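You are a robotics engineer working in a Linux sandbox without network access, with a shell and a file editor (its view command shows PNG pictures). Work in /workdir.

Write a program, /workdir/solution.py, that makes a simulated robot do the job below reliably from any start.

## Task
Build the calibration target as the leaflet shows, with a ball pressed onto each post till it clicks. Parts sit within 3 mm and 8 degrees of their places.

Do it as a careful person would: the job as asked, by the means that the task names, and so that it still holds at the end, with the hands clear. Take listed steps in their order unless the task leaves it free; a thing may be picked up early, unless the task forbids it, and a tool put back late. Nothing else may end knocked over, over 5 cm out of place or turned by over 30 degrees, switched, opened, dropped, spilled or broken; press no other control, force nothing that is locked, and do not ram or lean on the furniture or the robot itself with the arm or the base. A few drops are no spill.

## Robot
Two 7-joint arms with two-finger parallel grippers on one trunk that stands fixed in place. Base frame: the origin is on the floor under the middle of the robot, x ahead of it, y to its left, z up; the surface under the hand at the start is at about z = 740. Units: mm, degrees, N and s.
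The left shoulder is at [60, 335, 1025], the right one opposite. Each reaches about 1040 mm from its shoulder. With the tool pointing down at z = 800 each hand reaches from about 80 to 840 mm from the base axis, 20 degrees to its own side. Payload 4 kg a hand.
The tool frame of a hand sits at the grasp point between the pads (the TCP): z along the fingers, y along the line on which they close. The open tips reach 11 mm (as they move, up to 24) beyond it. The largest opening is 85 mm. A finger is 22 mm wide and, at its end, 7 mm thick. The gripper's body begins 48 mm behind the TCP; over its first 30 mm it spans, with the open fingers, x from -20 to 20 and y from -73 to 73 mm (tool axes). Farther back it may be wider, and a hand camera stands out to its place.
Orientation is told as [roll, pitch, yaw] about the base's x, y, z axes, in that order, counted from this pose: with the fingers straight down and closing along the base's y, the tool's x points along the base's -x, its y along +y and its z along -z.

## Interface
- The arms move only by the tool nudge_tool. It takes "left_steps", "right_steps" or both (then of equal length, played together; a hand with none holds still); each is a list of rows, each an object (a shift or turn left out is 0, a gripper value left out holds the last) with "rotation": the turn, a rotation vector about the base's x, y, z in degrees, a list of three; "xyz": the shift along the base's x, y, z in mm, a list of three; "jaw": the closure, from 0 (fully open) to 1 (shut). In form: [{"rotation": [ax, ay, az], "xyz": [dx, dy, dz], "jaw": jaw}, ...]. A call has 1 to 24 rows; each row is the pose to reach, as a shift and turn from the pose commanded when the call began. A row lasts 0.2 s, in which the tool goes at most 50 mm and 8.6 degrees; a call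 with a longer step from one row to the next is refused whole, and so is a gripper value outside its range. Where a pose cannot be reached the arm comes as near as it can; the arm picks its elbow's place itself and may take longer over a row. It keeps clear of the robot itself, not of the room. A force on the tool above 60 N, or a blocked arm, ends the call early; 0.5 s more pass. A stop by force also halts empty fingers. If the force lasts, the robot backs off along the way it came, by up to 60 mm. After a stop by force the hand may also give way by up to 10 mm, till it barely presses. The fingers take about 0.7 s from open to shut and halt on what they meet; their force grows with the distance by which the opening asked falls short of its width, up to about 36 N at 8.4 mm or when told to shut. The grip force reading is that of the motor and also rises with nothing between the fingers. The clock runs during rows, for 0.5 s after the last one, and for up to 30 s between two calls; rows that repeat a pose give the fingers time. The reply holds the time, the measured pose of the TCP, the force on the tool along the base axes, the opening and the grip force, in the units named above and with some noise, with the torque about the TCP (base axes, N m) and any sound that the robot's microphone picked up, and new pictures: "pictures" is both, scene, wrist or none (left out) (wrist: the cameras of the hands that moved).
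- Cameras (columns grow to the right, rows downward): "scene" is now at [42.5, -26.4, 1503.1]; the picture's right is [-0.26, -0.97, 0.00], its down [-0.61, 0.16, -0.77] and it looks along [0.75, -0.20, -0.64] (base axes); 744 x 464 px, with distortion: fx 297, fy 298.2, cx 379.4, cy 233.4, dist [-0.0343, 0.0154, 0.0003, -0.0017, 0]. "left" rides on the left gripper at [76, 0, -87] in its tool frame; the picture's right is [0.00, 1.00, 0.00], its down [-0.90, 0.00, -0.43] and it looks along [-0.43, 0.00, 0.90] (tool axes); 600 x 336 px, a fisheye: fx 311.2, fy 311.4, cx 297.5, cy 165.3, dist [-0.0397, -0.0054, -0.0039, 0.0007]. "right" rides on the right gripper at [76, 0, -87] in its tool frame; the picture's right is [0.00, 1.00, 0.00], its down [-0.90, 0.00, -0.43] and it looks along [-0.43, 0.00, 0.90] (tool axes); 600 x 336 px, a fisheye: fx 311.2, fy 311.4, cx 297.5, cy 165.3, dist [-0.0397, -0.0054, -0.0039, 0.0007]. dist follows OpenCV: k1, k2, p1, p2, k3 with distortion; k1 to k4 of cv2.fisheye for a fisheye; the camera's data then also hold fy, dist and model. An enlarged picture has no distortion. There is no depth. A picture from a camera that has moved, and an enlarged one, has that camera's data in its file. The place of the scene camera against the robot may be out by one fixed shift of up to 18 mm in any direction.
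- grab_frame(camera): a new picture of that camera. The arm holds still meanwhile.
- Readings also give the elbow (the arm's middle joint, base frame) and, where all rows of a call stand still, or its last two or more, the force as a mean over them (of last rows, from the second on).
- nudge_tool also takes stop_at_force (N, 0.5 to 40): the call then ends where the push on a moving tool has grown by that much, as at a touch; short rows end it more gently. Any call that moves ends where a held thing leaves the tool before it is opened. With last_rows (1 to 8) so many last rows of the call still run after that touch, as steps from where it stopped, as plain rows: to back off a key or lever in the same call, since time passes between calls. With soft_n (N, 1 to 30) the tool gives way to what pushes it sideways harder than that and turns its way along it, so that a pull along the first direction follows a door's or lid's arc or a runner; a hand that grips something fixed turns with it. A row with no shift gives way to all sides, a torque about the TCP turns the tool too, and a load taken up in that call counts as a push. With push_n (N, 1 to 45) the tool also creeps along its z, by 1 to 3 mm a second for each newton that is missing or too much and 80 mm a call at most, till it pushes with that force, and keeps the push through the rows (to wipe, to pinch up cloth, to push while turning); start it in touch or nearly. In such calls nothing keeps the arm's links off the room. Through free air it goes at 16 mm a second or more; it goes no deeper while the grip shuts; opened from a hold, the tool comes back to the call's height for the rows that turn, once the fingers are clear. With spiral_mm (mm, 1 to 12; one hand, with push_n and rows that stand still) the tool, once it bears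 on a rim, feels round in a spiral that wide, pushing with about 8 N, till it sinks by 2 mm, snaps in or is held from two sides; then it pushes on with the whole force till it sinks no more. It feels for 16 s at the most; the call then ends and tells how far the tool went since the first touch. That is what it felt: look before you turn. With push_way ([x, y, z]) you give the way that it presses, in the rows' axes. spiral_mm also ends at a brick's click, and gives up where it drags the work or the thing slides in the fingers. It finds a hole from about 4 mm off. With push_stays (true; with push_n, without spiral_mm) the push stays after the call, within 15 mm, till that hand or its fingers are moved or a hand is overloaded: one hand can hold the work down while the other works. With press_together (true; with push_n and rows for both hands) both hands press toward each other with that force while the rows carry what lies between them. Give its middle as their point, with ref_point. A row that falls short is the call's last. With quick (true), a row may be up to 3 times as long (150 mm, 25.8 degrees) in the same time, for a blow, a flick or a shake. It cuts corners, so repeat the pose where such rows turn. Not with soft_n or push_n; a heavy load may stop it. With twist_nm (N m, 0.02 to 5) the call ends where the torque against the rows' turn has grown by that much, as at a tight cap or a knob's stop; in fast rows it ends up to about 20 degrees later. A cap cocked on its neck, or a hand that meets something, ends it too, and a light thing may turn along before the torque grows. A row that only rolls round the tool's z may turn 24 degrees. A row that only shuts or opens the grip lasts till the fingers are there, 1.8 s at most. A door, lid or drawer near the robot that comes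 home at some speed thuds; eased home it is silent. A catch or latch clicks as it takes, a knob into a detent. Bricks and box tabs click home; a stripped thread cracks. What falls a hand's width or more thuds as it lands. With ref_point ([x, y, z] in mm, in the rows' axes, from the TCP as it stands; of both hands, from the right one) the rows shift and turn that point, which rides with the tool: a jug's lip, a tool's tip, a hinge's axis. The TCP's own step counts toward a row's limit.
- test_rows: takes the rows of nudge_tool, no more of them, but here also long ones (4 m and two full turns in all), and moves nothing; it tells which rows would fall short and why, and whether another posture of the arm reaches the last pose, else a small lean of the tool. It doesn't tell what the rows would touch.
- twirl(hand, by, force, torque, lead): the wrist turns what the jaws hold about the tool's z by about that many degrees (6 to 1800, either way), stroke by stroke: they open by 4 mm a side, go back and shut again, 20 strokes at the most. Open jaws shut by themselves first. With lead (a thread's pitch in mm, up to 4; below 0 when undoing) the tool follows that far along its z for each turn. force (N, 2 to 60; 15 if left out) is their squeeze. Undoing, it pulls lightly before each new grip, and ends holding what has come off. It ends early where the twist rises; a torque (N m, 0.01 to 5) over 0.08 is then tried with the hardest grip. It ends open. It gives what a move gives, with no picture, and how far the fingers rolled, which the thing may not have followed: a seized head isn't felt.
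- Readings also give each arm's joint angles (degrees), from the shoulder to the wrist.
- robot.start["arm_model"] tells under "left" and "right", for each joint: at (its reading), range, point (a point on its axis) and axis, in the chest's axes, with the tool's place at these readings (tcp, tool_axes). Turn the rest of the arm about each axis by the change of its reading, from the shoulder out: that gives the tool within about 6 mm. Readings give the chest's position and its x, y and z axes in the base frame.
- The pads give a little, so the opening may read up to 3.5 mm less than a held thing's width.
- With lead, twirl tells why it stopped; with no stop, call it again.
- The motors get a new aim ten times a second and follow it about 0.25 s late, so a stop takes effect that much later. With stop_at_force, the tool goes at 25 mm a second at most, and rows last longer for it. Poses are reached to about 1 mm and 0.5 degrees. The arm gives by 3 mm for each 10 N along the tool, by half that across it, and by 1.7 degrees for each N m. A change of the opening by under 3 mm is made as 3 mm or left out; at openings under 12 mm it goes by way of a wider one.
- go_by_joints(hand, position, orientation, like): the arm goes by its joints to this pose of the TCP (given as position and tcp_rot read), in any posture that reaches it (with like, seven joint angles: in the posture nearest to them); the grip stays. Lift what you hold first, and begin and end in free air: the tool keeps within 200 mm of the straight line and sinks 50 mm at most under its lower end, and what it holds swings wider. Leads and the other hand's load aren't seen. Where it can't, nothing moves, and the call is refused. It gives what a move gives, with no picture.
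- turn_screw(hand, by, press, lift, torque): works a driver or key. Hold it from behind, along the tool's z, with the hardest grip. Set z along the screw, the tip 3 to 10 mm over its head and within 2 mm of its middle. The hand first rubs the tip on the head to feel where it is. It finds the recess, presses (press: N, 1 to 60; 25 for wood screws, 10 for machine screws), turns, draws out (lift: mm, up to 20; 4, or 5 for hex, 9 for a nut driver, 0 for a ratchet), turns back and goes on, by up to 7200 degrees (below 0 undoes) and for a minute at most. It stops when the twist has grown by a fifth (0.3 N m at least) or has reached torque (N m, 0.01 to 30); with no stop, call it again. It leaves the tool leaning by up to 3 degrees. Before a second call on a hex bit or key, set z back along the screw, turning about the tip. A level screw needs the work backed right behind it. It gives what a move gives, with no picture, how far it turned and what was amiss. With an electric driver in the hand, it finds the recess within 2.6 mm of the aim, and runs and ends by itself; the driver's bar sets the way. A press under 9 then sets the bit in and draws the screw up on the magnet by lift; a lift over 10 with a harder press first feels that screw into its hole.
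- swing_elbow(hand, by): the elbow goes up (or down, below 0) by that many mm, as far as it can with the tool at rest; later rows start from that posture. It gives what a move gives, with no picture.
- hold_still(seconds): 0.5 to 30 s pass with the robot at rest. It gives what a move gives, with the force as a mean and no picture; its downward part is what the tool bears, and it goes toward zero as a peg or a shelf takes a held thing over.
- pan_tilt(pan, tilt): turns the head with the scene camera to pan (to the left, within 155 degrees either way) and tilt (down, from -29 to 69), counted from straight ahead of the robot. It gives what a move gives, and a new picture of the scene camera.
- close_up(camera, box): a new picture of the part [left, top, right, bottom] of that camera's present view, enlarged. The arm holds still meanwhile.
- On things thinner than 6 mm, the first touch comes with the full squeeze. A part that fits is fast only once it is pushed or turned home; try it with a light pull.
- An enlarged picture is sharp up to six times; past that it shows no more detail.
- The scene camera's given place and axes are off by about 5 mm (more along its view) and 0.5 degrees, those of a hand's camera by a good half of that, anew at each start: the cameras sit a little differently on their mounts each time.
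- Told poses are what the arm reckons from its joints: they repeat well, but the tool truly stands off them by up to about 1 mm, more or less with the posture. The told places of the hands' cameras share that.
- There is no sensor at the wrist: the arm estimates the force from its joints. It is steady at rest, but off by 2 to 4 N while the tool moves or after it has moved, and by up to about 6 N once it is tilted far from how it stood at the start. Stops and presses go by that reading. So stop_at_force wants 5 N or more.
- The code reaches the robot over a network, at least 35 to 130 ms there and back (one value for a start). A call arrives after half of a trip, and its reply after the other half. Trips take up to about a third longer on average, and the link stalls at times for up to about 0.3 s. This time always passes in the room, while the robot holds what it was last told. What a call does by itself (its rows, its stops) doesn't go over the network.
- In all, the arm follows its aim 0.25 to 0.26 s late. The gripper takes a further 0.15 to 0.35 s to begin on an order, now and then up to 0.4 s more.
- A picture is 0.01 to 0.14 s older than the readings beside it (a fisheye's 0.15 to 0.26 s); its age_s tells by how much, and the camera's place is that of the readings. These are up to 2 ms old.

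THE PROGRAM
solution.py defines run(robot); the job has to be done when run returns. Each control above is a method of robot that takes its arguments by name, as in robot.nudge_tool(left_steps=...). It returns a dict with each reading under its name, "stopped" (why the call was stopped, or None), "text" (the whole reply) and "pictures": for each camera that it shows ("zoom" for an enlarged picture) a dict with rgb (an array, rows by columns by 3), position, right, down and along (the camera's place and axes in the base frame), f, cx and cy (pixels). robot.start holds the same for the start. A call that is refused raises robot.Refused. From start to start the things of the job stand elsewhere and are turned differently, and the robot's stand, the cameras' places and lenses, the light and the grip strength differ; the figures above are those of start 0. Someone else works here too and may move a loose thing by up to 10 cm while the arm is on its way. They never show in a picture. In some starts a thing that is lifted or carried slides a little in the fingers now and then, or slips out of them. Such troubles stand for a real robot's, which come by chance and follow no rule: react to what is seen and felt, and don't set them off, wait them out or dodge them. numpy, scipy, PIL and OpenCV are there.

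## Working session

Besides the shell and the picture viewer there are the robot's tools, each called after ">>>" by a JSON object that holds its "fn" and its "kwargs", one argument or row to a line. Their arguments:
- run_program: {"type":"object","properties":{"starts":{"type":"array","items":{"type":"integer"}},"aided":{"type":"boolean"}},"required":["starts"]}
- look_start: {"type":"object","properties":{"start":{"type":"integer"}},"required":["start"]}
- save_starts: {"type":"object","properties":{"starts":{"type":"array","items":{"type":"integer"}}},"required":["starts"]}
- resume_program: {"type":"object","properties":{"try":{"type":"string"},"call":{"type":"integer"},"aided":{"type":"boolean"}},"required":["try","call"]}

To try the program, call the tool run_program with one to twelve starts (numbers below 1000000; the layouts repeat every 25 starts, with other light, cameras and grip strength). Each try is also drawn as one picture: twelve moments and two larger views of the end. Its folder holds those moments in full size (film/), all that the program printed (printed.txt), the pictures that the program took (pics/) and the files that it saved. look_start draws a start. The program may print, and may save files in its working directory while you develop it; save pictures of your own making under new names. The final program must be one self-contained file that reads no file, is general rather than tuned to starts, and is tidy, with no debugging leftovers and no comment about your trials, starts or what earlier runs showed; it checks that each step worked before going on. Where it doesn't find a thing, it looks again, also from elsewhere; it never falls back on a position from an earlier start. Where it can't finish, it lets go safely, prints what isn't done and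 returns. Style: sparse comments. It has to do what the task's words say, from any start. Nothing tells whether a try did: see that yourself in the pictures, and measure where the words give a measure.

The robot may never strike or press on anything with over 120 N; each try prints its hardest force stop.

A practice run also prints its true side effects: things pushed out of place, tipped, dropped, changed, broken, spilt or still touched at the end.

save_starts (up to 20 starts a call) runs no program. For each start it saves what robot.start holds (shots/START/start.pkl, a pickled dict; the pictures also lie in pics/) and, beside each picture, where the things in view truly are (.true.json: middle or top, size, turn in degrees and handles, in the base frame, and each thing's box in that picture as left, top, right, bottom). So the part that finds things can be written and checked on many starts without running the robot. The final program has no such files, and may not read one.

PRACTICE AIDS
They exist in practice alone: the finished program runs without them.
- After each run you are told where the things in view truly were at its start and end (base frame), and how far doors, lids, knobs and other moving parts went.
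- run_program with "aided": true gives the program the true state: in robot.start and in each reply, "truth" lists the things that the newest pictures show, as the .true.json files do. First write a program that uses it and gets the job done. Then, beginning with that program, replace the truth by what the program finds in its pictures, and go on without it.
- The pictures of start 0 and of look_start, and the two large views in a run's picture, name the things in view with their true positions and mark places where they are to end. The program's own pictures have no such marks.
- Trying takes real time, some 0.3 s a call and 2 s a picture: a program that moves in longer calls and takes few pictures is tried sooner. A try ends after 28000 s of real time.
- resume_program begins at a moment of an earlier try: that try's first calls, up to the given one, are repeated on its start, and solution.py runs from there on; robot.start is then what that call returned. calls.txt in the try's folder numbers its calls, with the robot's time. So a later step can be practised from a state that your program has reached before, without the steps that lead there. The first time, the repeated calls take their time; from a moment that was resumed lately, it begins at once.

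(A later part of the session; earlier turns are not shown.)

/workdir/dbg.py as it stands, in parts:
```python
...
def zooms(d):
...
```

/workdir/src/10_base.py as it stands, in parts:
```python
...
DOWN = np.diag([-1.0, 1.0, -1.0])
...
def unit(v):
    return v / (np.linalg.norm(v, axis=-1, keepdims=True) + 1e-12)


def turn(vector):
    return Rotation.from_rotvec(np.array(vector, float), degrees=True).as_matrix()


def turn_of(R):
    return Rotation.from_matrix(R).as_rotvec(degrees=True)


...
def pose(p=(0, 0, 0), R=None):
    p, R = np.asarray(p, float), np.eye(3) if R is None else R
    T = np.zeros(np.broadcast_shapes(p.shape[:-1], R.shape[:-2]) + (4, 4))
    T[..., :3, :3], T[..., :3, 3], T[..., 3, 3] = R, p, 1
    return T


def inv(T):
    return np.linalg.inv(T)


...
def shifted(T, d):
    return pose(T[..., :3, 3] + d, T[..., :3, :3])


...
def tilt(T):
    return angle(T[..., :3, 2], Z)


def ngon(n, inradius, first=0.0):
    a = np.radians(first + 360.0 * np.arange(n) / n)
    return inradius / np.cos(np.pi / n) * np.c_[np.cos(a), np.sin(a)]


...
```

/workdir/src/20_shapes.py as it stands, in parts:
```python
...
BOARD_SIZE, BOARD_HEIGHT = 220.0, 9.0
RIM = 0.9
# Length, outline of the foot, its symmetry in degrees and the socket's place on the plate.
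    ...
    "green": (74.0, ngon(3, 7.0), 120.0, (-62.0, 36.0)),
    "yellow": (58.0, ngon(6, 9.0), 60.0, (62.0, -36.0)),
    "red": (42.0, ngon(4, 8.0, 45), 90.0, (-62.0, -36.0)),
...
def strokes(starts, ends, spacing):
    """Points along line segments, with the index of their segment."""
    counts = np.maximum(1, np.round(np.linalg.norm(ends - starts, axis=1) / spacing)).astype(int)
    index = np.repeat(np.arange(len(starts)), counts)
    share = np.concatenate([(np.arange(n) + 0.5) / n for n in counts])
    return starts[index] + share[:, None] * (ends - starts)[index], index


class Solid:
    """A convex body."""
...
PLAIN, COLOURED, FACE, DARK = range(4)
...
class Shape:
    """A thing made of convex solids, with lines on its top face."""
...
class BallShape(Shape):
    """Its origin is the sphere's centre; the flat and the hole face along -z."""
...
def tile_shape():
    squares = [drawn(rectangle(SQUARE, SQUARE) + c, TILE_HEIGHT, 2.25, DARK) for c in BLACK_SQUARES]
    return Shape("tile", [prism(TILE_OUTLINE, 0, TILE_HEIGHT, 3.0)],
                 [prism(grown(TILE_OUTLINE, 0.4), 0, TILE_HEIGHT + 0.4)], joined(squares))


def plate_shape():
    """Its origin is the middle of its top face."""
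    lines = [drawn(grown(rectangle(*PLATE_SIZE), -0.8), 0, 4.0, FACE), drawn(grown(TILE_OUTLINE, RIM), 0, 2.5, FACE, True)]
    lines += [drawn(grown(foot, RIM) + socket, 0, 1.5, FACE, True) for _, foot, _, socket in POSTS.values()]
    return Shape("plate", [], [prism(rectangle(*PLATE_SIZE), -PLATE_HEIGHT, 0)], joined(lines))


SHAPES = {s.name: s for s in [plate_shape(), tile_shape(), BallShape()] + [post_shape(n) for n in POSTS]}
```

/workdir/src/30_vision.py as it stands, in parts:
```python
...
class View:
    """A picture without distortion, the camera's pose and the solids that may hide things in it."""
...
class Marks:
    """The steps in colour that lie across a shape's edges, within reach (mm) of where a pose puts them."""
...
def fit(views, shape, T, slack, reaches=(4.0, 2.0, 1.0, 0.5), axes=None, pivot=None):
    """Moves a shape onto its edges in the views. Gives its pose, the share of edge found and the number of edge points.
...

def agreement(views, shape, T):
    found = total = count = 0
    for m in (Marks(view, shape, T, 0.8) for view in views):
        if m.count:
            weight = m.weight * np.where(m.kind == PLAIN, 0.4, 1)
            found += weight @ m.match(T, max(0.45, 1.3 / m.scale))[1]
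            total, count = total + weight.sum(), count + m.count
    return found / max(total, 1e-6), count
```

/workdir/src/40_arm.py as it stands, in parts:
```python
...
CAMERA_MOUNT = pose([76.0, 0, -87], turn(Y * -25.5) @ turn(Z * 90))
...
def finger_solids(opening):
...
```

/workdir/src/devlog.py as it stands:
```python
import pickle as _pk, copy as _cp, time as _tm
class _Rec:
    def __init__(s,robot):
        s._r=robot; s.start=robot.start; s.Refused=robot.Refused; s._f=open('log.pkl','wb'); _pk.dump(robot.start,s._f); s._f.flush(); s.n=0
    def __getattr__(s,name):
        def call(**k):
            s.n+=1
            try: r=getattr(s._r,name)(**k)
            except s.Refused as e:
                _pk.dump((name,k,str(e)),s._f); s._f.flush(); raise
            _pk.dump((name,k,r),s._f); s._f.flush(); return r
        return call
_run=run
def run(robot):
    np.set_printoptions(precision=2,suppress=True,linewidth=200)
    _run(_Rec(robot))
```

```bash
cd /workdir; python3 - <<'E'
s=open('src/20_shapes.py').read()
s=s.replace("RIM = 0.9","RIM = 1.0").replace("ngon(6, 9.0)","ngon(6, 9.24)")
s=s.replace('''SHAPES = {s.name''','''def pads_shape(half=42.65, tip=11.0, rounding=5.5, rubber=1.3, length=37.5, side=11.0):
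    """The edges of the open finger pads that the hand's camera sees, in the tool's frame turned upward."""
    heel, straight = tip - length, tip - rounding - 1
    x, z = np.array([side, tip]) + rounding * (unit(np.array([87.0 + tip, 76 - side])) - 1)
    edges = [([-side, half, heel + 1], [-side, half, straight], -Y), ([-4, half, tip], [4, half, tip], -Y),
             ([x, half + 0.7, z], [x, half + 7, z], Z), ([side, half + rubber, heel + 1], [side, half + rubber, straight], Y),
             ([side, half + 2, heel], [side, half + 7, heel], Z), ([-side, half + 0.3, heel], [-side, half + 3, heel], -Z)]
    a, b, out = (np.vstack([np.array(column) * [1, s, 1] @ DOWN for s in (1, -1)]) for column in zip(*edges))
    points, k = strokes(a, b, 0.6)
    return Shape("pads", [], [Solid(points)], (points, unit(b - a)[k], out[k], np.full(len(points), DARK)))


SHAPES = {s.name''').replace("[plate_shape(), tile_shape(), BallShape()]","[plate_shape(), tile_shape(), BallShape(), pads_shape()]")
open('src/20_shapes.py','w').write(s)
s=open('src/30_vision.py').read()
s=s.replace('''def agreement(views''','''def slides(view, shape, T, radius, count=3):
    """The likeliest poses of a shape that is shifted across the line of sight by up to radius (mm)."""
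    marks = Marks(view, shape, T, 0.5)
    if not marks.count:
        return [T]
    shrink = min(1.0, 1.3 / marks.scale)
    image = cv2.resize(view.rgb, None, fx=shrink, fy=shrink, interpolation=cv2.INTER_AREA)
    slope = np.stack(np.gradient(image, axis=(1, 0)), -1) / (np.linalg.norm(image, axis=-1) + 40)[..., None, None]
    span = int(radius * marks.scale * shrink) + 1
    votes = np.zeros((2 * span + 1, 2 * span + 1), np.float32)
    sector = np.round(np.arctan2(marks.normal[:, 1], marks.normal[:, 0]) * 6 / np.pi).astype(int) % 6
    for k in np.unique(sector):
        c, s = np.cos(k * np.pi / 6), np.sin(k * np.pi / 6)
        across, along = (np.linalg.norm(slope @ np.float32(way), axis=-1) for way in ([c, s], [-s, c]))
        clear = np.maximum(across - along, 0)
        response = cv2.GaussianBlur(cv2.dilate(clear / (clear + 0.03), np.ones((3, 3))), (0, 0), 1.0)
        response = np.pad(response, span + 1)
        for u, v in np.round(marks.pixels[sector == k] * shrink).astype(int):
            votes += response[v + 1:v + 2 * span + 2, u + 1:u + 2 * span + 2]
    peaks = np.argwhere(votes == cv2.dilate(votes, np.ones((5, 5))))
    peaks = peaks[np.argsort(-votes[tuple(peaks.T)])[:count]]
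    return [shifted(T, view.T[:3, :2] @ (peak[::-1] - span) / (shrink * marks.scale)) for peak in peaks]


def best_fit(views, shape, starts, slack, **options):
    return max((fit(views, shape, T, slack, **options) for T in starts), key=lambda found: found[1])


def agreement(views''')
open('src/30_vision.py','w').write(s)
E
cat > an5.py <<'E'
exec(open('dbg.py').read())
data=[zooms(d[5:]) for d in sorted(glob.glob('runs/008_*'))]
for kw in [dict(rounding=5.5),dict(rounding=6),dict(rounding=6,tip=11.5),dict(rounding=6,tip=11.5,half=42.5)]:
  sh=pads_shape(**kw); rows=[]
  for z in data:
    pl=[t for t in z[0]['truth'] if t['name']=='socket plate'][0]
    for i in (4,8):
        vs=[View(z[i+k],CAMERA_MOUNT) for k in (1,2)]
        T,s,c=best_fit(vs,sh,[T for v in vs for T in slides(v,sh,pose(R=DOWN),14,1)],[9,9,9,.3,.3,.3],reaches=(6,3,1.5,.7,.4),pivot=DOWN@CAMERA_MOUNT[:3,3])
        mount=inv(T@pose(R=DOWN))@CAMERA_MOUNT
        o=[s]+list(turn_of(mount[:3,:3]@CAMERA_MOUNT[:3,:3].T))
        for k in (0,3):
            v=View(z[i+k],z[i+k]['tcp']@mount); v.screens=[(so,z[i+k]['tcp']) for so in finger_solids(84)]
            P0=pose(np.array(pl['centre'])+[0,0,11]+np.random.uniform(-12,12,3)*[1,1,.3],turn(Z*(pl['yaw']+np.random.uniform(-2,2))))
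            P,ps,_=best_fit([v],SHAPES['plate'],slides(v,SHAPES['plate'],P0,25,2),[19]*6,reaches=(6,4,2,1,.5))
            o+=list((P[:3,3]-pl['centre']-[0,0,11])@z[i+k]['tcp'][:3,:3])+[tilt(P),ps]
        rows.append(o)
  print(kw,np.mean(rows,0),np.std(rows,0),np.min(rows,0),sep='\n')
E
time python3 an5.py
```

```text
{'rounding': 5.5}
[ 0.82  0.04 -0.06 -0.02 -1.09 -0.16  0.41  0.32  0.74 -0.35 -0.47 -0.32  0.28  0.73]
[0.16 0.13 0.08 0.12 2.05 1.18 2.36 0.14 0.05 1.42 1.52 1.3  0.2  0.12]
[ 0.36 -0.11 -0.21 -0.32 -6.56 -3.56 -0.93  0.08  0.63 -5.36 -4.58 -1.91  0.04  0.28]
{'rounding': 6}
[ 0.81  0.04 -0.09 -0.04 -1.2   0.29  0.35  0.34  0.74 -0.91 -0.    0.22  0.29  0.76]
[0.15 0.13 0.06 0.09 2.03 1.43 2.31 0.16 0.05 1.91 1.47 2.3  0.19 0.05]
[ 0.36 -0.12 -0.2  -0.32 -6.54 -3.55 -0.96  0.11  0.62 -6.41 -4.35 -1.09  0.06  0.62]
{'rounding': 6, 'tip': 11.5}
[ 0.81  0.04 -0.09 -0.04 -1.06  0.21  0.73  0.35  0.74 -0.77 -0.08  0.6   0.29  0.76]
[0.15 0.13 0.06 0.09 1.73 1.1  2.14 0.16 0.05 1.66 1.23 2.09 0.19 0.05]
[ 0.35 -0.11 -0.2  -0.32 -6.58 -3.19 -0.46  0.12  0.63 -6.47 -4.11 -0.59  0.06  0.62]
{'rounding': 6, 'tip': 11.5, 'half': 42.5}
[ 0.9   0.05 -0.12 -0.05 -0.78  0.3   0.21  0.37  0.74 -0.48 -0.    0.11  0.27  0.76]
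[0.03 0.13 0.05 0.1  0.76 0.4  0.41 0.16 0.05 0.72 0.55 0.29 0.19 0.05]
[ 0.84 -0.1  -0.24 -0.31 -2.08 -0.39 -0.81  0.11  0.63 -1.5  -1.2  -0.51  0.04  0.62]
real	0m29.063s
user	0m28.351s
sys	0m0.313s
```

```bash
cd /workdir && ls && cat mk.sh && cat src/10_base.py src/20_shapes.py
```

```text
an1.py
an2.py
an3.py
an4.py
an5.py
dbg.py
mk.sh
mont.py
pics
runs
shots
solution.py
src
start0
summ.py
#!/bin/bash
cd /workdir
if [ "$1" = final ]; then cat src/[1-8]*.py > solution.py; else cat src/[1-8]*.py ${1:+src/$1.py} src/devlog.py > solution.py; fi
python3 -c "import runpy;runpy.run_path('solution.py')" && date
"""Builds the calibration target: tile, four posts, then a ball pressed onto each post."""
import functools

import cv2
import numpy as np
from scipy import ndimage
from scipy.spatial import ConvexHull
from scipy.spatial.transform import Rotation

# ---------------------------------------------------------------- geometry

X, Y, Z = np.eye(3)
DOWN = np.diag([-1.0, 1.0, -1.0])
HANDS = ("left", "right")


class Trouble(Exception):
    """A step did not work."""


def unit(v):
    return v / (np.linalg.norm(v, axis=-1, keepdims=True) + 1e-12)


def turn(vector):
    return Rotation.from_rotvec(np.array(vector, float), degrees=True).as_matrix()


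def turn_of(R):
    return Rotation.from_matrix(R).as_rotvec(degrees=True)


def angle(a, b):
    return np.degrees(np.arccos(np.clip(np.sum(unit(a) * unit(b), -1), -1, 1)))


def swing(a, b):
    """The shortest rotation that takes direction a to b."""
    axis = np.cross(a, b)
    return turn(unit(axis if np.linalg.norm(axis) > 1e-9 else np.cross(a, [0.6, 0.8, 0])) * angle(a, b))


def wrap(degrees, period=360.0):
    return (degrees + period / 2) % period - period / 2


def pose(p=(0, 0, 0), R=None):
    p, R = np.asarray(p, float), np.eye(3) if R is None else R
    T = np.zeros(np.broadcast_shapes(p.shape[:-1], R.shape[:-2]) + (4, 4))
    T[..., :3, :3], T[..., :3, 3], T[..., 3, 3] = R, p, 1
    return T


def inv(T):
    return np.linalg.inv(T)


def place(T, points):
    return np.asarray(points) @ np.swapaxes(T[..., :3, :3], -1, -2) + (T[..., None, :3, 3] if T.ndim > 2 else T[:3, 3])


def shifted(T, d):
    return pose(T[..., :3, 3] + d, T[..., :3, :3])


def heading(T):
    return np.degrees(np.arctan2(T[1, 0], T[0, 0]))


def tilt(T):
    return angle(T[..., :3, 2], Z)


def ngon(n, inradius, first=0.0):
    a = np.radians(first + 360.0 * np.arange(n) / n)
    return inradius / np.cos(np.pi / n) * np.c_[np.cos(a), np.sin(a)]


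def disc(radius, n=24):
    return ngon(n, radius * (1 + np.cos(np.pi / n)) / 2)


def rectangle(length, width):
    return np.array([[1, 1], [-1, 1], [-1, -1], [1, -1]]) * [length / 2, width / 2]


def grown(outline, by):
    """A convex, anticlockwise outline with its sides moved outward."""
    along = unit(np.roll(outline, -1, 0) - outline)
    a = np.c_[along[:, 1], -along[:, 0]]
    b = np.roll(a, 1, 0)
    return outline + by * (a + b) / (1 + np.sum(a * b, 1))[:, None]


def at_height(outline, z):
    return np.c_[outline, np.full(len(outline), z)]


def corners(low, high):
    return np.array([[x, y, z] for x in (low[0], high[0]) for y in (low[1], high[1]) for z in (low[2], high[2])], float)


# ---------------------------------------------------------------- shapes of the things

PLATE_SIZE, PLATE_HEIGHT = (176.0, 120.0), 22.0
SOCKET_DEPTH, POCKET_DEPTH = 14.0, 8.0
FOOT_HEIGHT, SHAFT_RADIUS, PIN_RADIUS, PIN_LENGTH = 16.0, 7.0, 3.0, 8.0
TILE_OUTLINE = np.array([[22.0, 22], [-22, 22], [-22, -10], [-10, -22], [22, -22]])
TILE_HEIGHT, SQUARE = 18.0, 9.0
BLACK_SQUARES = SQUARE * (np.array([[1, 3], [3, 3], [0, 2], [2, 2], [1, 1], [3, 1], [2, 0]]) - 1.5)
BALL_RADIUS, BALL_FLAT, BALL_HOLE = 14.0, 12.0, 3.2
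BOARD_SIZE, BOARD_HEIGHT = 220.0, 9.0
RIM = 1.0
# Length, outline of the foot, its symmetry in degrees and the socket's place on the plate.
POSTS = {
    "blue": (90.0, disc(10.0), 15.0, (62.0, 36.0)),
    "green": (74.0, ngon(3, 7.0), 120.0, (-62.0, 36.0)),
    "yellow": (58.0, ngon(6, 9.24), 60.0, (62.0, -36.0)),
    "red": (42.0, ngon(4, 8.0, 45), 90.0, (-62.0, -36.0)),
}


def strokes(starts, ends, spacing):
    """Points along line segments, with the index of their segment."""
    counts = np.maximum(1, np.round(np.linalg.norm(ends - starts, axis=1) / spacing)).astype(int)
    index = np.repeat(np.arange(len(starts)), counts)
    share = np.concatenate([(np.arange(n) + 0.5) / n for n in counts])
    return starts[index] + share[:, None] * (ends - starts)[index], index


class Solid:
    """A convex body."""

    def __init__(self, points, spacing=None):
        hull = ConvexHull(points)
        self.points, self.middle = points, points.mean(0)
        self.planes = np.unique(hull.equations.round(6), axis=0)
        if spacing:
            normal = hull.equations[:, :3]
            rows = [(*np.delete(hull.simplices[i], k), i, j) for i, near in enumerate(hull.neighbors)
                    for k, j in enumerate(near) if i < j and normal[i] @ normal[j] < 0.9999]
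            a, b, i, j = np.array(rows).T
            self.samples, k = strokes(points[a], points[b], spacing)
            self.along = unit(points[b] - points[a])[k]
            self.faces = np.stack([normal[i][k], normal[j][k]])

    def crossed(self, eye, points):
        """Where the rays from eye (0) through the points (1) enter the body; inf if they miss."""
        slope = (points - eye) @ self.planes[:, :3].T
        t = -(self.planes[:, :3] @ eye + self.planes[:, 3]) / np.where(np.abs(slope) < 1e-9, 1e-9, slope)
        enter = np.where(slope < -1e-9, t, 0).max(1)
        return np.where(enter < np.where(slope < -1e-9, np.inf, t).min(1), enter, np.inf)


def prism(outline, low, high, spacing=None, bevel_low=0.0, bevel_high=0.0):
    rings = [at_height(outline, low + bevel_low), at_height(outline, high - bevel_high)]
    rings += [at_height(grown(outline, -b), z) for b, z in ((bevel_low, low), (bevel_high, high)) if b]
    return Solid(np.vstack(rings), spacing)


# Kinds of edge: any step in colour, the outline of a coloured body, the first step beyond a plain face, dark to light.
PLAIN, COLOURED, FACE, DARK = range(4)


def drawn(outline, z, spacing, kind, hole=False):
    """Edge samples round a level outline: points, tangents, ways outward and kinds."""
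    ring = at_height(outline, z)
    points, k = strokes(ring, np.roll(ring, -1, 0), spacing)
    along = unit(np.roll(ring, -1, 0) - ring)[k]
    return points, along, np.cross(along, Z) * (-1 if hole else 1), np.full(len(points), kind)


def joined(parts):
    return tuple(np.concatenate(column) for column in zip(*parts))


class Shape:
    """A thing made of convex solids, with lines on its top face."""

    def __init__(self, name, solids, cover, lines=None, coloured=0):
        self.name, self.solids, self.cover, self.lines, self.coloured = name, solids, cover, lines, coloured
        self.points = np.vstack([s.points for s in cover])
        self.middle = (self.points.min(0) + self.points.max(0)) / 2
        self.reach = np.linalg.norm(self.points - self.middle, axis=1).max()

    def edges(self, eye):
        found = [self.lines] if self.lines and eye[2] > self.lines[0][0, 2] else []
        for n, solid in enumerate(self.solids):
            facing = np.sum(solid.faces * (eye - solid.samples), -1) > 0
            outline = facing[0] != facing[1]
            keep = outline | (facing.all(0) & (np.sum(solid.faces[0] * solid.faces[1], -1) < 0.8))
            points, along, outline = solid.samples[keep], solid.along[keep], outline[keep]
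            seen = np.ones(len(points), bool)
            for m, other in enumerate(self.solids):
                if m != n:
                    t = other.crossed(eye, points)
                    seen &= t > 1 - 1e-4
                    outline &= np.isinf(t) | (m >= self.coloured)
            kind = np.where(outline & (n < self.coloured), COLOURED, PLAIN)
            found.append((points[seen], along[seen], unit(points - solid.middle)[seen], kind[seen]))
        return joined(found)


class BallShape(Shape):
    """Its origin is the sphere's centre; the flat and the hole face along -z."""

    def __init__(self):
        levels = np.linspace(-BALL_FLAT, BALL_RADIUS - 0.3, 7)
        skin = np.vstack([at_height(ngon(10, np.sqrt(BALL_RADIUS ** 2 - z * z)), z) for z in levels])
        super().__init__("ball", [], [Solid(skin)])
        self.middle, self.reach = np.zeros(3), BALL_RADIUS

    def edges(self, eye):
        radius = BALL_RADIUS - 0.04
        near = radius / np.linalg.norm(eye)
        out = unit(at_height(disc(1, 90), 0)) @ swing(Z, eye).T
        points = radius * (near * unit(eye) + np.sqrt(1 - near ** 2) * out)
        keep = points[:, 2] > -BALL_FLAT
        return points[keep], np.cross(out, unit(eye))[keep], out[keep], np.full(keep.sum(), FACE)


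def post_shape(name):
    length, foot = POSTS[name][:2]
    top = length - PIN_LENGTH
    solids = [prism(foot, 0, FOOT_HEIGHT, 0.8, bevel_low=0.7),
              prism(disc(SHAFT_RADIUS), FOOT_HEIGHT, top, 1.5, bevel_high=1.0),
              prism(disc(PIN_RADIUS, 16), top, length, 1.0, bevel_high=1.0)]
    cover = [prism(grown(foot if len(foot) < 8 else ngon(10, 10.0), 0.4), 0, FOOT_HEIGHT + 0.4),
             prism(ngon(10, SHAFT_RADIUS + 0.3), FOOT_HEIGHT, top + 0.4), prism(ngon(8, PIN_RADIUS + 0.3), top, length + 0.4)]
    return Shape(name, solids, cover, coloured=2)


def tile_shape():
    squares = [drawn(rectangle(SQUARE, SQUARE) + c, TILE_HEIGHT, 2.25, DARK) for c in BLACK_SQUARES]
    return Shape("tile", [prism(TILE_OUTLINE, 0, TILE_HEIGHT, 3.0)],
                 [prism(grown(TILE_OUTLINE, 0.4), 0, TILE_HEIGHT + 0.4)], joined(squares))


def plate_shape():
    """Its origin is the middle of its top face."""
    lines = [drawn(grown(rectangle(*PLATE_SIZE), -0.8), 0, 4.0, FACE), drawn(grown(TILE_OUTLINE, RIM), 0, 2.5, FACE, True)]
    lines += [drawn(grown(foot, RIM) + socket, 0, 1.5, FACE, True) for _, foot, _, socket in POSTS.values()]
    return Shape("plate", [], [prism(rectangle(*PLATE_SIZE), -PLATE_HEIGHT, 0)], joined(lines))


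def pads_shape(half=42.65, tip=11.0, rounding=5.5, rubber=1.3, length=37.5, side=11.0):
    """The edges of the open finger pads that the hand's camera sees, in the tool's frame turned upward."""
    heel, straight = tip - length, tip - rounding - 1
    x, z = np.array([side, tip]) + rounding * (unit(np.array([87.0 + tip, 76 - side])) - 1)
    edges = [([-side, half, heel + 1], [-side, half, straight], -Y), ([-4, half, tip], [4, half, tip], -Y),
             ([x, half + 0.7, z], [x, half + 7, z], Z), ([side, half + rubber, heel + 1], [side, half + rubber, straight], Y),
             ([side, half + 2, heel], [side, half + 7, heel], Z), ([-side, half + 0.3, heel], [-side, half + 3, heel], -Z)]
    a, b, out = (np.vstack([np.array(column) * [1, s, 1] @ DOWN for s in (1, -1)]) for column in zip(*edges))
    points, k = strokes(a, b, 0.6)
    return Shape("pads", [], [Solid(points)], (points, unit(b - a)[k], out[k], np.full(len(points), DARK)))


SHAPES = {s.name: s for s in [plate_shape(), tile_shape(), BallShape(), pads_shape()] + [post_shape(n) for n in POSTS]}
```

```bash
cd /workdir && cat src/30_vision.py src/40_arm.py src/devlog.py
```

```text
# ---------------------------------------------------------------- fitting shapes to pictures

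def colour_share(name, rgb):
    """How surely, from 0 to 1, these colours are those of that post."""
    r, g, b = np.moveaxis(np.log(np.maximum(rgb, 0) + 8), -1, 0)
    if name == "red":
        excess = (r - np.maximum(g, b) - 0.55) / 0.3
    elif name == "green":
        excess = (g - np.maximum(r, b) - 0.15) / 0.25
    elif name == "blue":
        excess = np.minimum((b - r - 0.45) / 0.3, (b - g - 0.15) / 0.2)
    else:
        excess = np.minimum((g - b - 0.85) / 0.35, np.minimum(0.75 - (r - g), r - g + 0.15) / 0.15)
    return np.clip(excess, 0, 1)


class View:
    """A picture without distortion, the camera's pose and the solids that may hide things in it."""

    def __init__(self, picture, T):
        self.rgb = cv2.GaussianBlur(picture["rgb"].astype(np.float32), (0, 0), 0.7)
        self.f, self.centre = picture["f"], np.array([picture["cx"], picture["cy"]]) - 0.5
        self.T, self.screens = T, []

    @property
    def eye(self):
        return self.T[:3, 3]

    def project(self, points):
        q = (points - self.eye) @ self.T[:3, :3]
        return q[..., :2] / np.maximum(q[..., 2:], 1e-3) * self.f + self.centre

    def scale(self, point):
        """Pixels to the millimetre there."""
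        return self.f / max((point - self.eye) @ self.T[:3, 2], 1.0)

    def rays(self, pixels):
        flat = (np.asarray(pixels, float) - self.centre) / self.f
        return unit(np.concatenate([flat, np.ones_like(flat[..., :1])], -1) @ self.T[:3, :3].T)

    def on_level(self, pixels, z):
        rays = self.rays(pixels)
        return self.eye + rays * (z - self.eye[2]) / np.minimum(rays[..., 2:], -1e-3)

    def inside(self, pixels, margin=2):
        return np.all((pixels > margin) & (pixels < np.array(self.rgb.shape[1::-1]) - 1 - margin), -1)

    def sample(self, pixels, image=None):
        return cv2.remap(self.rgb if image is None else image, pixels.astype(np.float32), None,
                         cv2.INTER_LINEAR, borderMode=cv2.BORDER_REPLICATE)

    def hidden(self, points):
        hidden = np.zeros(len(points), bool)
        for solid, T in self.screens:
            back = inv(T)
            hidden |= solid.crossed(place(back, self.eye), place(back, points)) < 1
        return hidden

    def silhouette(self, solids, T, mask=None):
        mask = np.zeros(self.rgb.shape[:2], np.uint8) if mask is None else mask
        for solid in solids:
            pixels = np.clip(self.project(place(T, solid.points)), -2e4, 2e4)
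            cv2.fillConvexPoly(mask, cv2.convexHull(np.round(pixels * 8).astype(np.int32)), 1, shift=3)
        return mask


class Marks:
    """The steps in colour that lie across a shape's edges, within reach (mm) of where a pose puts them."""

    def __init__(self, view, shape, T, reach):
        points, along, out, kind = shape.edges(place(inv(T), view.eye))
        world = place(T, points)
        keep = view.inside(view.project(world), 3) & ~view.hidden(world)
        self.view, self.points, self.kind = view, points[keep], kind[keep]
        self.scale = view.scale(place(T, shape.middle))
        self.count = len(self.points)
        if not self.count:
            return
        self.pixels = view.project(world[keep])
        step = view.project(place(T, self.points + 0.1 * along[keep])) - self.pixels
        self.weight = np.clip(np.linalg.norm(step, axis=1) / (0.1 * self.scale), 0.2, 1)
        tangent = unit(step)
        outward = view.project(place(T, self.points + 0.1 * out[keep])) - self.pixels
        self.normal = tangent[:, ::-1] * [1, -1]
        self.normal *= np.where(np.sum(self.normal * outward, 1) < 0, -1, 1)[:, None]
        self.offsets, self.strength = self.search(shape, tangent, int(np.ceil(max(reach * self.scale, 2.5))))

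    def search(self, shape, tangent, span):
        pad = int(max(4, 1.2 * self.scale))
        steps = np.arange(-span - pad - 2, span + pad + 3)
        line = self.pixels[:, None] + steps[None, :, None] * self.normal[:, None]
        profile = sum(self.view.sample(line + k * tangent[:, None]) for k in (-1.5, 0, 1.5)) / 3
        slope = np.gradient(profile, axis=1)
        size = np.linalg.norm(slope, axis=-1)
        contrast = size / (np.linalg.norm(profile, axis=-1) + 40)
        strength = contrast ** 2 / (contrast ** 2 + 0.012 ** 2)
        kind = self.kind[:, None]
        if shape.coloured:
            share = colour_share(shape.name, profile)
            strength *= np.where(kind == COLOURED, np.clip(np.roll(share, 3, 1) - np.roll(share, -3, 1), 0, 1), 1)
        before = np.max([np.roll(contrast, k, 1) for k in range(3, pad + 1)], 0)
        strength *= np.where(kind == FACE, 1 - 0.8 * before ** 2 / (before ** 2 + 0.018 ** 2), 1)
        strength *= np.where(kind == DARK, np.clip(slope.sum(-1) / (size + 1e-6), 0, 1) * np.clip(contrast / 0.08, 0, 1), 1)
        left, right = np.roll(size, 1, 1), np.roll(size, -1, 1)
        strength *= (size >= left) & (size > right) & (np.abs(steps) <= span)
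        exact = steps + np.clip((right - left) / (2 * np.maximum(2 * size - left - right, 1e-6)), -0.5, 0.5)
        best = np.argsort(-strength * np.exp(-0.3 * (steps / span) ** 2), 1)[:, :4]
        return np.take_along_axis(exact, best, 1), np.take_along_axis(strength, best, 1)

    def match(self, T, width):
        """For each edge point: how far (mm) the likeliest step lies, and how much that counts."""
        moved = np.sum((self.view.project(place(T, self.points)) - self.pixels) * self.normal, 1)
        miss = (self.offsets - moved[:, None]) / self.scale
        vote = self.strength / (1 + (miss / max(width, 0.8 / self.scale)) ** 2) ** 2
        best = vote.argmax(1)[:, None]
        return np.take_along_axis(miss, best, 1)[:, 0], np.take_along_axis(vote, best, 1)[:, 0]

    def slopes(self, T, pivot):
        """How the edge points move across their edges for a shift (mm) and a turn about pivot (degrees)."""
        world = place(T, self.points)
        q = (world - self.view.eye) @ self.view.T[:3, :3]
        across = np.c_[self.normal, -np.sum(self.normal * q[:, :2], 1) / q[:, 2]] * self.view.f / q[:, 2:] / self.scale
        across = across @ self.view.T[:3, :3].T
        return np.c_[across, np.radians(np.cross(world - pivot, across))]


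def fit(views, shape, T, slack, reaches=(4.0, 2.0, 1.0, 0.5), axes=None, pivot=None):
    """Moves a shape onto its edges in the views. Gives its pose, the share of edge found and the number of edge points.

    slack tells how far it may shift along (mm) and turn about (degrees) the axes.
    """
    start, pivot = T, shape.middle if pivot is None else pivot
    both = np.kron(np.eye(2), np.eye(3) if axes is None else axes)
    prior = both @ np.diag(1 / np.square(slack)) @ both.T
    for reach in reaches:
        marks = [m for m in (Marks(view, shape, T, reach) for view in views) if m.count]
        for width in (0.7, 0.55, 0.4, 0.3, 0.3):
            centre = place(T, pivot)
            gone = np.r_[centre - place(start, pivot), turn_of(T[:3, :3] @ start[:3, :3].T)]
            H, g = prior.copy(), -prior @ gone
            for m in marks:
                miss, vote = m.match(T, width * reach)
                J = m.slopes(T, centre)
                weight = vote * m.weight * np.where(m.kind == PLAIN, 0.4, 1) / (0.3 + 0.5 / m.scale) ** 2
                H += J.T @ (J * weight[:, None])
                g += J.T @ (weight * miss)
            step = np.linalg.solve(H, g)
            T = pose(centre + step[:3], turn(step[3:])) @ shifted(T, -centre)
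    return (T, *agreement(views, shape, T))


def slides(view, shape, T, radius, count=3):
    """The likeliest poses of a shape that is shifted across the line of sight by up to radius (mm)."""
    marks = Marks(view, shape, T, 0.5)
    if not marks.count:
        return [T]
    shrink = min(1.0, 1.3 / marks.scale)
    image = cv2.resize(view.rgb, None, fx=shrink, fy=shrink, interpolation=cv2.INTER_AREA)
    slope = np.stack(np.gradient(image, axis=(1, 0)), -1) / (np.linalg.norm(image, axis=-1) + 40)[..., None, None]
    span = int(radius * marks.scale * shrink) + 1
    votes = np.zeros((2 * span + 1, 2 * span + 1), np.float32)
    sector = np.round(np.arctan2(marks.normal[:, 1], marks.normal[:, 0]) * 6 / np.pi).astype(int) % 6
    for k in np.unique(sector):
        c, s = np.cos(k * np.pi / 6), np.sin(k * np.pi / 6)
        across, along = (np.linalg.norm(slope @ np.float32(way), axis=-1) for way in ([c, s], [-s, c]))
        clear = np.maximum(across - along, 0)
        response = cv2.GaussianBlur(cv2.dilate(clear / (clear + 0.03), np.ones((3, 3))), (0, 0), 1.0)
        response = np.pad(response, span + 1)
        for u, v in np.round(marks.pixels[sector == k] * shrink).astype(int):
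            votes += response[v + 1:v + 2 * span + 2, u + 1:u + 2 * span + 2]
    peaks = np.argwhere(votes == cv2.dilate(votes, np.ones((5, 5))))
    peaks = peaks[np.argsort(-votes[tuple(peaks.T)])[:count]]
    return [shifted(T, view.T[:3, :2] @ (peak[::-1] - span) / (shrink * marks.scale)) for peak in peaks]


def best_fit(views, shape, starts, slack, **options):
    return max((fit(views, shape, T, slack, **options) for T in starts), key=lambda found: found[1])


def agreement(views, shape, T):
    found = total = count = 0
    for m in (Marks(view, shape, T, 0.8) for view in views):
        if m.count:
            weight = m.weight * np.where(m.kind == PLAIN, 0.4, 1)
            found += weight @ m.match(T, max(0.45, 1.3 / m.scale))[1]
            total, count = total + weight.sum(), count + m.count
    return found / max(total, 1e-6), count


# ---------------------------------------------------------------- the robot

CAMERA_MOUNT = pose([76.0, 0, -87], turn(Y * -25.5) @ turn(Z * 90))
FULL_OPENING = 85.0


def tip_depth(opening):
    """How far the fingertips reach beyond the TCP."""
    return 11 + np.sqrt(57.15 ** 2 - (opening / 2 - 5.5) ** 2) - 43.5


def finger_solids(opening):
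    half, tip = opening / 2, tip_depth(opening)
    pad = corners([-11, half, tip - 38], [11, half + 7.5, tip])
    back = np.vstack([corners([-8, half + 7, tip - 16], [8, half + 8, tip - 15]), corners([-14, half + 2, tip - 46], [14, half + 15, tip - 36])])
    links = np.vstack([corners([-14, half + 8, tip - 52], [14, half + 30, tip - 36]), corners([-20, half + 4, tip - 52], [20, half + 14, tip - 38]),
                       corners([-20, 8, -100], [20, 68, -78])])
    return [Solid(points * [1, side, 1]) for side in (1, -1) for points in (pad, back, links)]


BODY_SOLIDS = [Solid(corners([-20, -20, -80], [20, 20, -48])), prism(disc(39, 12), -142, -78), prism(disc(47, 12), -355, -142),
               Solid(corners([-56, -19, -132], [-30, 19, -86])), Solid(corners([30, -47, -186], [84, 47, -137])),
               Solid(place(CAMERA_MOUNT, corners([-14, -14, -27], [14, 14, 1])))]


def skin(solids, spacing):
    """Points on the surfaces of solids."""
    points = []
    for solid in solids:
        for a, b, c in solid.points[ConvexHull(solid.points).simplices]:
            n = int(max(np.linalg.norm([b - a, c - a, c - b], axis=1)) / spacing) + 1
            points += [a + (i * (b - a) + j * (c - a)) / n for i in range(n + 1) for j in range(n + 1 - i)]
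    points = np.vstack([s.points for s in solids] + [np.array(points)])
    count = sum(len(s.points) for s in solids)
    first = np.unique(np.round(points[count:] / spacing), axis=0, return_index=True)[1]
    return np.vstack([points[:count], points[count:][first]])


BODY_SKIN = skin(BODY_SOLIDS, 14.0)


@functools.cache
def hand_skin(opening):
    fingers = finger_solids(opening)
    return np.vstack([skin(fingers[0::3], 5.0), skin(fingers[1::3] + fingers[2::3], 11.0), BODY_SKIN])


def lean_and_yaw(R):
    lean = swing(-Z, R[:, 2])
    return turn_of(lean), heading(lean.T @ R @ DOWN)


def between(A, B, extra_yaw=0.0, step=40.0, step_turn=7.0):
    """Tool poses from A (left out) to B."""
    (lean_a, yaw_a), (lean_b, yaw_b) = lean_and_yaw(A[:3, :3]), lean_and_yaw(B[:3, :3])
    way, lean, yaw = B[:3, 3] - A[:3, 3], lean_b - lean_a, wrap(yaw_b - yaw_a) + extra_yaw
    n = int(max(np.linalg.norm(way) / step, (np.linalg.norm(lean) + abs(yaw)) / step_turn)) + 1
    s = np.arange(1, n + 1)[:, None] / n
    return pose(A[:3, 3] + s * way, turn(lean_a + s * lean) @ turn((yaw_a + s * yaw) * Z) @ DOWN)


def pixel_box(lens, points, T, shape):
    """The box round these points in a picture of that lens at pose T, kept inside the picture."""
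    q = place(inv(T), points)
    radius = np.hypot(q[:, 0], q[:, 1])
    ray = np.arctan2(radius, q[:, 2])
    k = lens["dist"]
    if lens["model"] == "fisheye":
        bent = ray * (1 + k[0] * ray ** 2 + k[1] * ray ** 4)
    else:
        flat = np.tan(np.minimum(ray, 1.1))
        bent = flat * (1 + k[0] * flat ** 2 + k[1] * flat ** 4)
    pixels = q[:, :2] * (bent / (radius + 1e-9))[:, None] * lens["f"] + [lens["cx"], lens["cy"]]
    size = np.array(lens["rgb"].shape[1::-1])
    middle = np.clip((pixels.min(0) + pixels.max(0)) / 2, 10, size - 10)
    half = np.maximum(np.ptp(pixels, axis=0) / 2, 20)
    half = np.maximum(half, half[::-1] * [shape, 1 / shape]) if shape else half
    half = np.minimum(half, np.minimum(middle, size - middle))
    return np.r_[middle - half, middle + half].tolist()


def told_pose(picture):
    axes = np.array([picture["right"], picture["down"], picture["along"]]).T
    return pose(picture["position"], Rotation.from_matrix(axes).as_matrix())


class Link:
    """The robot's controls, and its latest readings."""

    def __init__(self, robot):
        self.robot, self.readings = robot, dict(robot.start)

    def __call__(self, control, **arguments):
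        try:
            reply = getattr(self.robot, control)(**arguments)
        except self.robot.Refused as refusal:
            raise Trouble(f"{control} was refused: {refusal}")
        self.readings.update(reply)
        return reply


class Arm:
    UPPER, FORE, WRIST = 420.8, 314.3, 309.5
    SWIVELS = (20.0, 0.0, 45.0)

    def __init__(self, link, name):
        self.link, self.name, self.side = link, name, 1 if name == "left" else -1
        self.lens = link.robot.start["pictures"][name]
        self.shoulder = np.add(link.readings["chest position"], link.robot.start["arm_model"][name]["point"][1])
        self.mount, self.calibrated = CAMERA_MOUNT, False
        self.part = self.grip = None

    def reading(self, what):
        return np.array(self.link.readings[f"{self.name}_{what}"], float)

    @property
    def pose(self):
        return pose(self.reading("position"), Rotation.from_euler("xyz", self.reading("tcp_rot"), degrees=True).as_matrix() @ DOWN)

    @property
    def opening(self):
        return float(self.reading("gripper_width"))

    def joints(self, T, swivel):
        """Joint angles for tool poses with the elbow swung outward from the top, and the elbow's height."""
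        R = T[..., :3, :3] @ np.diag([-1.0, -1, 1])
        wrist = T[..., :3, 3] - self.WRIST * R[..., 2] - self.shoulder
        span = np.linalg.norm(wrist, axis=-1, keepdims=True)
        line = wrist / span
        up = unit(Z - line * line[..., 2:])
        aside = np.cos(np.radians(swivel)) * up + np.sin(np.radians(swivel)) * self.side * np.cross(up, line)
        spread = np.clip((self.UPPER ** 2 + span ** 2 - self.FORE ** 2) / (2 * self.UPPER * span), -1, 0.99999)
        upper = spread * line + np.sqrt(1 - spread ** 2) * aside
        fore = unit(wrist - self.UPPER * upper)
        hinge = unit(np.cross(upper, fore))
        level = unit(np.cross(Z, upper))
        M = np.stack([np.cross(hinge, fore), hinge, fore], -2) @ R
        q = np.degrees(np.stack([
            -np.arctan2(upper[..., 1], upper[..., 0]), np.arccos(upper[..., 2]),
            np.arctan2(np.sum(np.cross(level, hinge) * upper, -1), np.sum(level * hinge, -1)),
            np.arccos(np.clip((span[..., 0] ** 2 - self.UPPER ** 2 - self.FORE ** 2) / (2 * self.UPPER * self.FORE), -1, 1)),
            np.arctan2(M[..., 1, 2], M[..., 0, 2]), np.arccos(np.clip(M[..., 2, 2], -1, 1)),
            np.arctan2(M[..., 2, 1], -M[..., 2, 0])], -1))
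        q[..., 0::2] *= self.side
        return q, self.shoulder[2] + self.UPPER * upper[..., 2]

    def margins(self, T, swivel, roll=True):
        q = self.joints(T, swivel)[0]
        room = [q[..., 3] - 15, 143 - q[..., 3], 116 - q[..., 5], q[..., 5] - 10, 170 - np.abs(q[..., 4])]
        return np.min(room + ([165 - np.abs(q[..., 6])] if roll else []), 0)

    def ease(self, T, roll=True):
        """Degrees left to the nearest joint limit at these tool poses."""
        return np.max([self.margins(T, s, roll) - abs(s - self.SWIVELS[0]) / 5 for s in self.SWIVELS], 0)

    def posture(self, T):
        return self.joints(T, max(self.SWIVELS, key=lambda s: min(self.margins(T, s), 25) - abs(s - self.SWIVELS[0]) / 5))

    def path(self, start, stations):
        """Tool poses from start through the stations, turning the way round that the last joint allows."""
        roll, poses = self.reading("joint angles")[6], []
        for goal in stations:
            options = []
            for extra in (0, 360, -360):
                way = between(start, goal, extra)
                rolls = np.unwrap(self.joints(np.r_[[start], way], self.SWIVELS[0])[0][:, 6], period=360)
                end = rolls[-1] - rolls[0] + roll + wrap(rolls[0] - roll)
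                options.append((abs(end - self.posture(goal)[0][6]), way, end))
            _, way, roll = min(options, key=lambda option: option[0])
            poses.append(way)
            start = goal
        return np.concatenate(poses)

    def follow(self, poses, jaw=None, **options):
        """Runs through the poses, a row each. Gives the last reply."""
        base = self.pose
        for first in range(0, len(poses), 24):
            chunk = poses[first:first + 24]
            rows = [{"xyz": (T[:3, 3] - base[:3, 3]).tolist(), "rotation": turn_of(T[:3, :3] @ base[:3, :3].T).tolist()} for T in chunk]
            if jaw is not None:
                rows[0]["jaw"] = jaw
            reply = self.link("nudge_tool", **{self.name + "_steps": rows}, **options)
            base = chunk[-1]
            if reply["stopped"] or not self.is_at(base, 4.0, 2.0):
                break
        return reply

    def move(self, goal, step=40.0, **options):
        return self.follow(between(self.pose, goal, step=step), **options)

    def is_at(self, T, distance=3.0, degrees=1.5):
        now = self.pose
        return np.linalg.norm(now[:3, 3] - T[:3, 3]) < distance and np.linalg.norm(turn_of(now[:3, :3] @ T[:3, :3].T)) < degrees

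    def jump(self, goal):
        """Goes to a pose in free air by the joints, into the preferred posture."""
        angles = Rotation.from_matrix(goal[:3, :3] @ DOWN).as_euler("xyz", degrees=True)
        return self.link("go_by_joints", hand=self.name, position=goal[:3, 3].tolist(), orientation=angles.tolist(),
                         like=self.posture(goal)[0].tolist())

    def set_opening(self, opening):
        return self.link("nudge_tool", **{self.name + "_steps": [{"jaw": self.jaw(opening)}]})

    @staticmethod
    def jaw(opening):
        return float(np.clip(1 - opening / FULL_OPENING, 0, 1))

    def settle(self):
        return self.link("hold_still", seconds=0.5)

    def look(self, points):
        """An enlarged picture of these points by the hand's camera."""
        T = self.pose @ self.mount
        picture = self.link("close_up", camera=self.name, box=pixel_box(self.lens, points, T, 1))["pictures"]["zoom"]
        view = View(picture, T)
        view.screens = [(solid, self.pose) for solid in finger_solids(max(self.opening - 1, 0)) + BODY_SOLIDS[:2]]
        return view


import pickle as _pk, copy as _cp, time as _tm
class _Rec:
    def __init__(s,robot):
        s._r=robot; s.start=robot.start; s.Refused=robot.Refused; s._f=open('log.pkl','wb'); _pk.dump(robot.start,s._f); s._f.flush(); s.n=0
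    def __getattr__(s,name):
        def call(**k):
            s.n+=1
            try: r=getattr(s._r,name)(**k)
            except s.Refused as e:
                _pk.dump((name,k,str(e)),s._f); s._f.flush(); raise
            _pk.dump((name,k,r),s._f); s._f.flush(); return r
        return call
_run=run
def run(robot):
    np.set_printoptions(precision=2,suppress=True,linewidth=200)
    _run(_Rec(robot))
```

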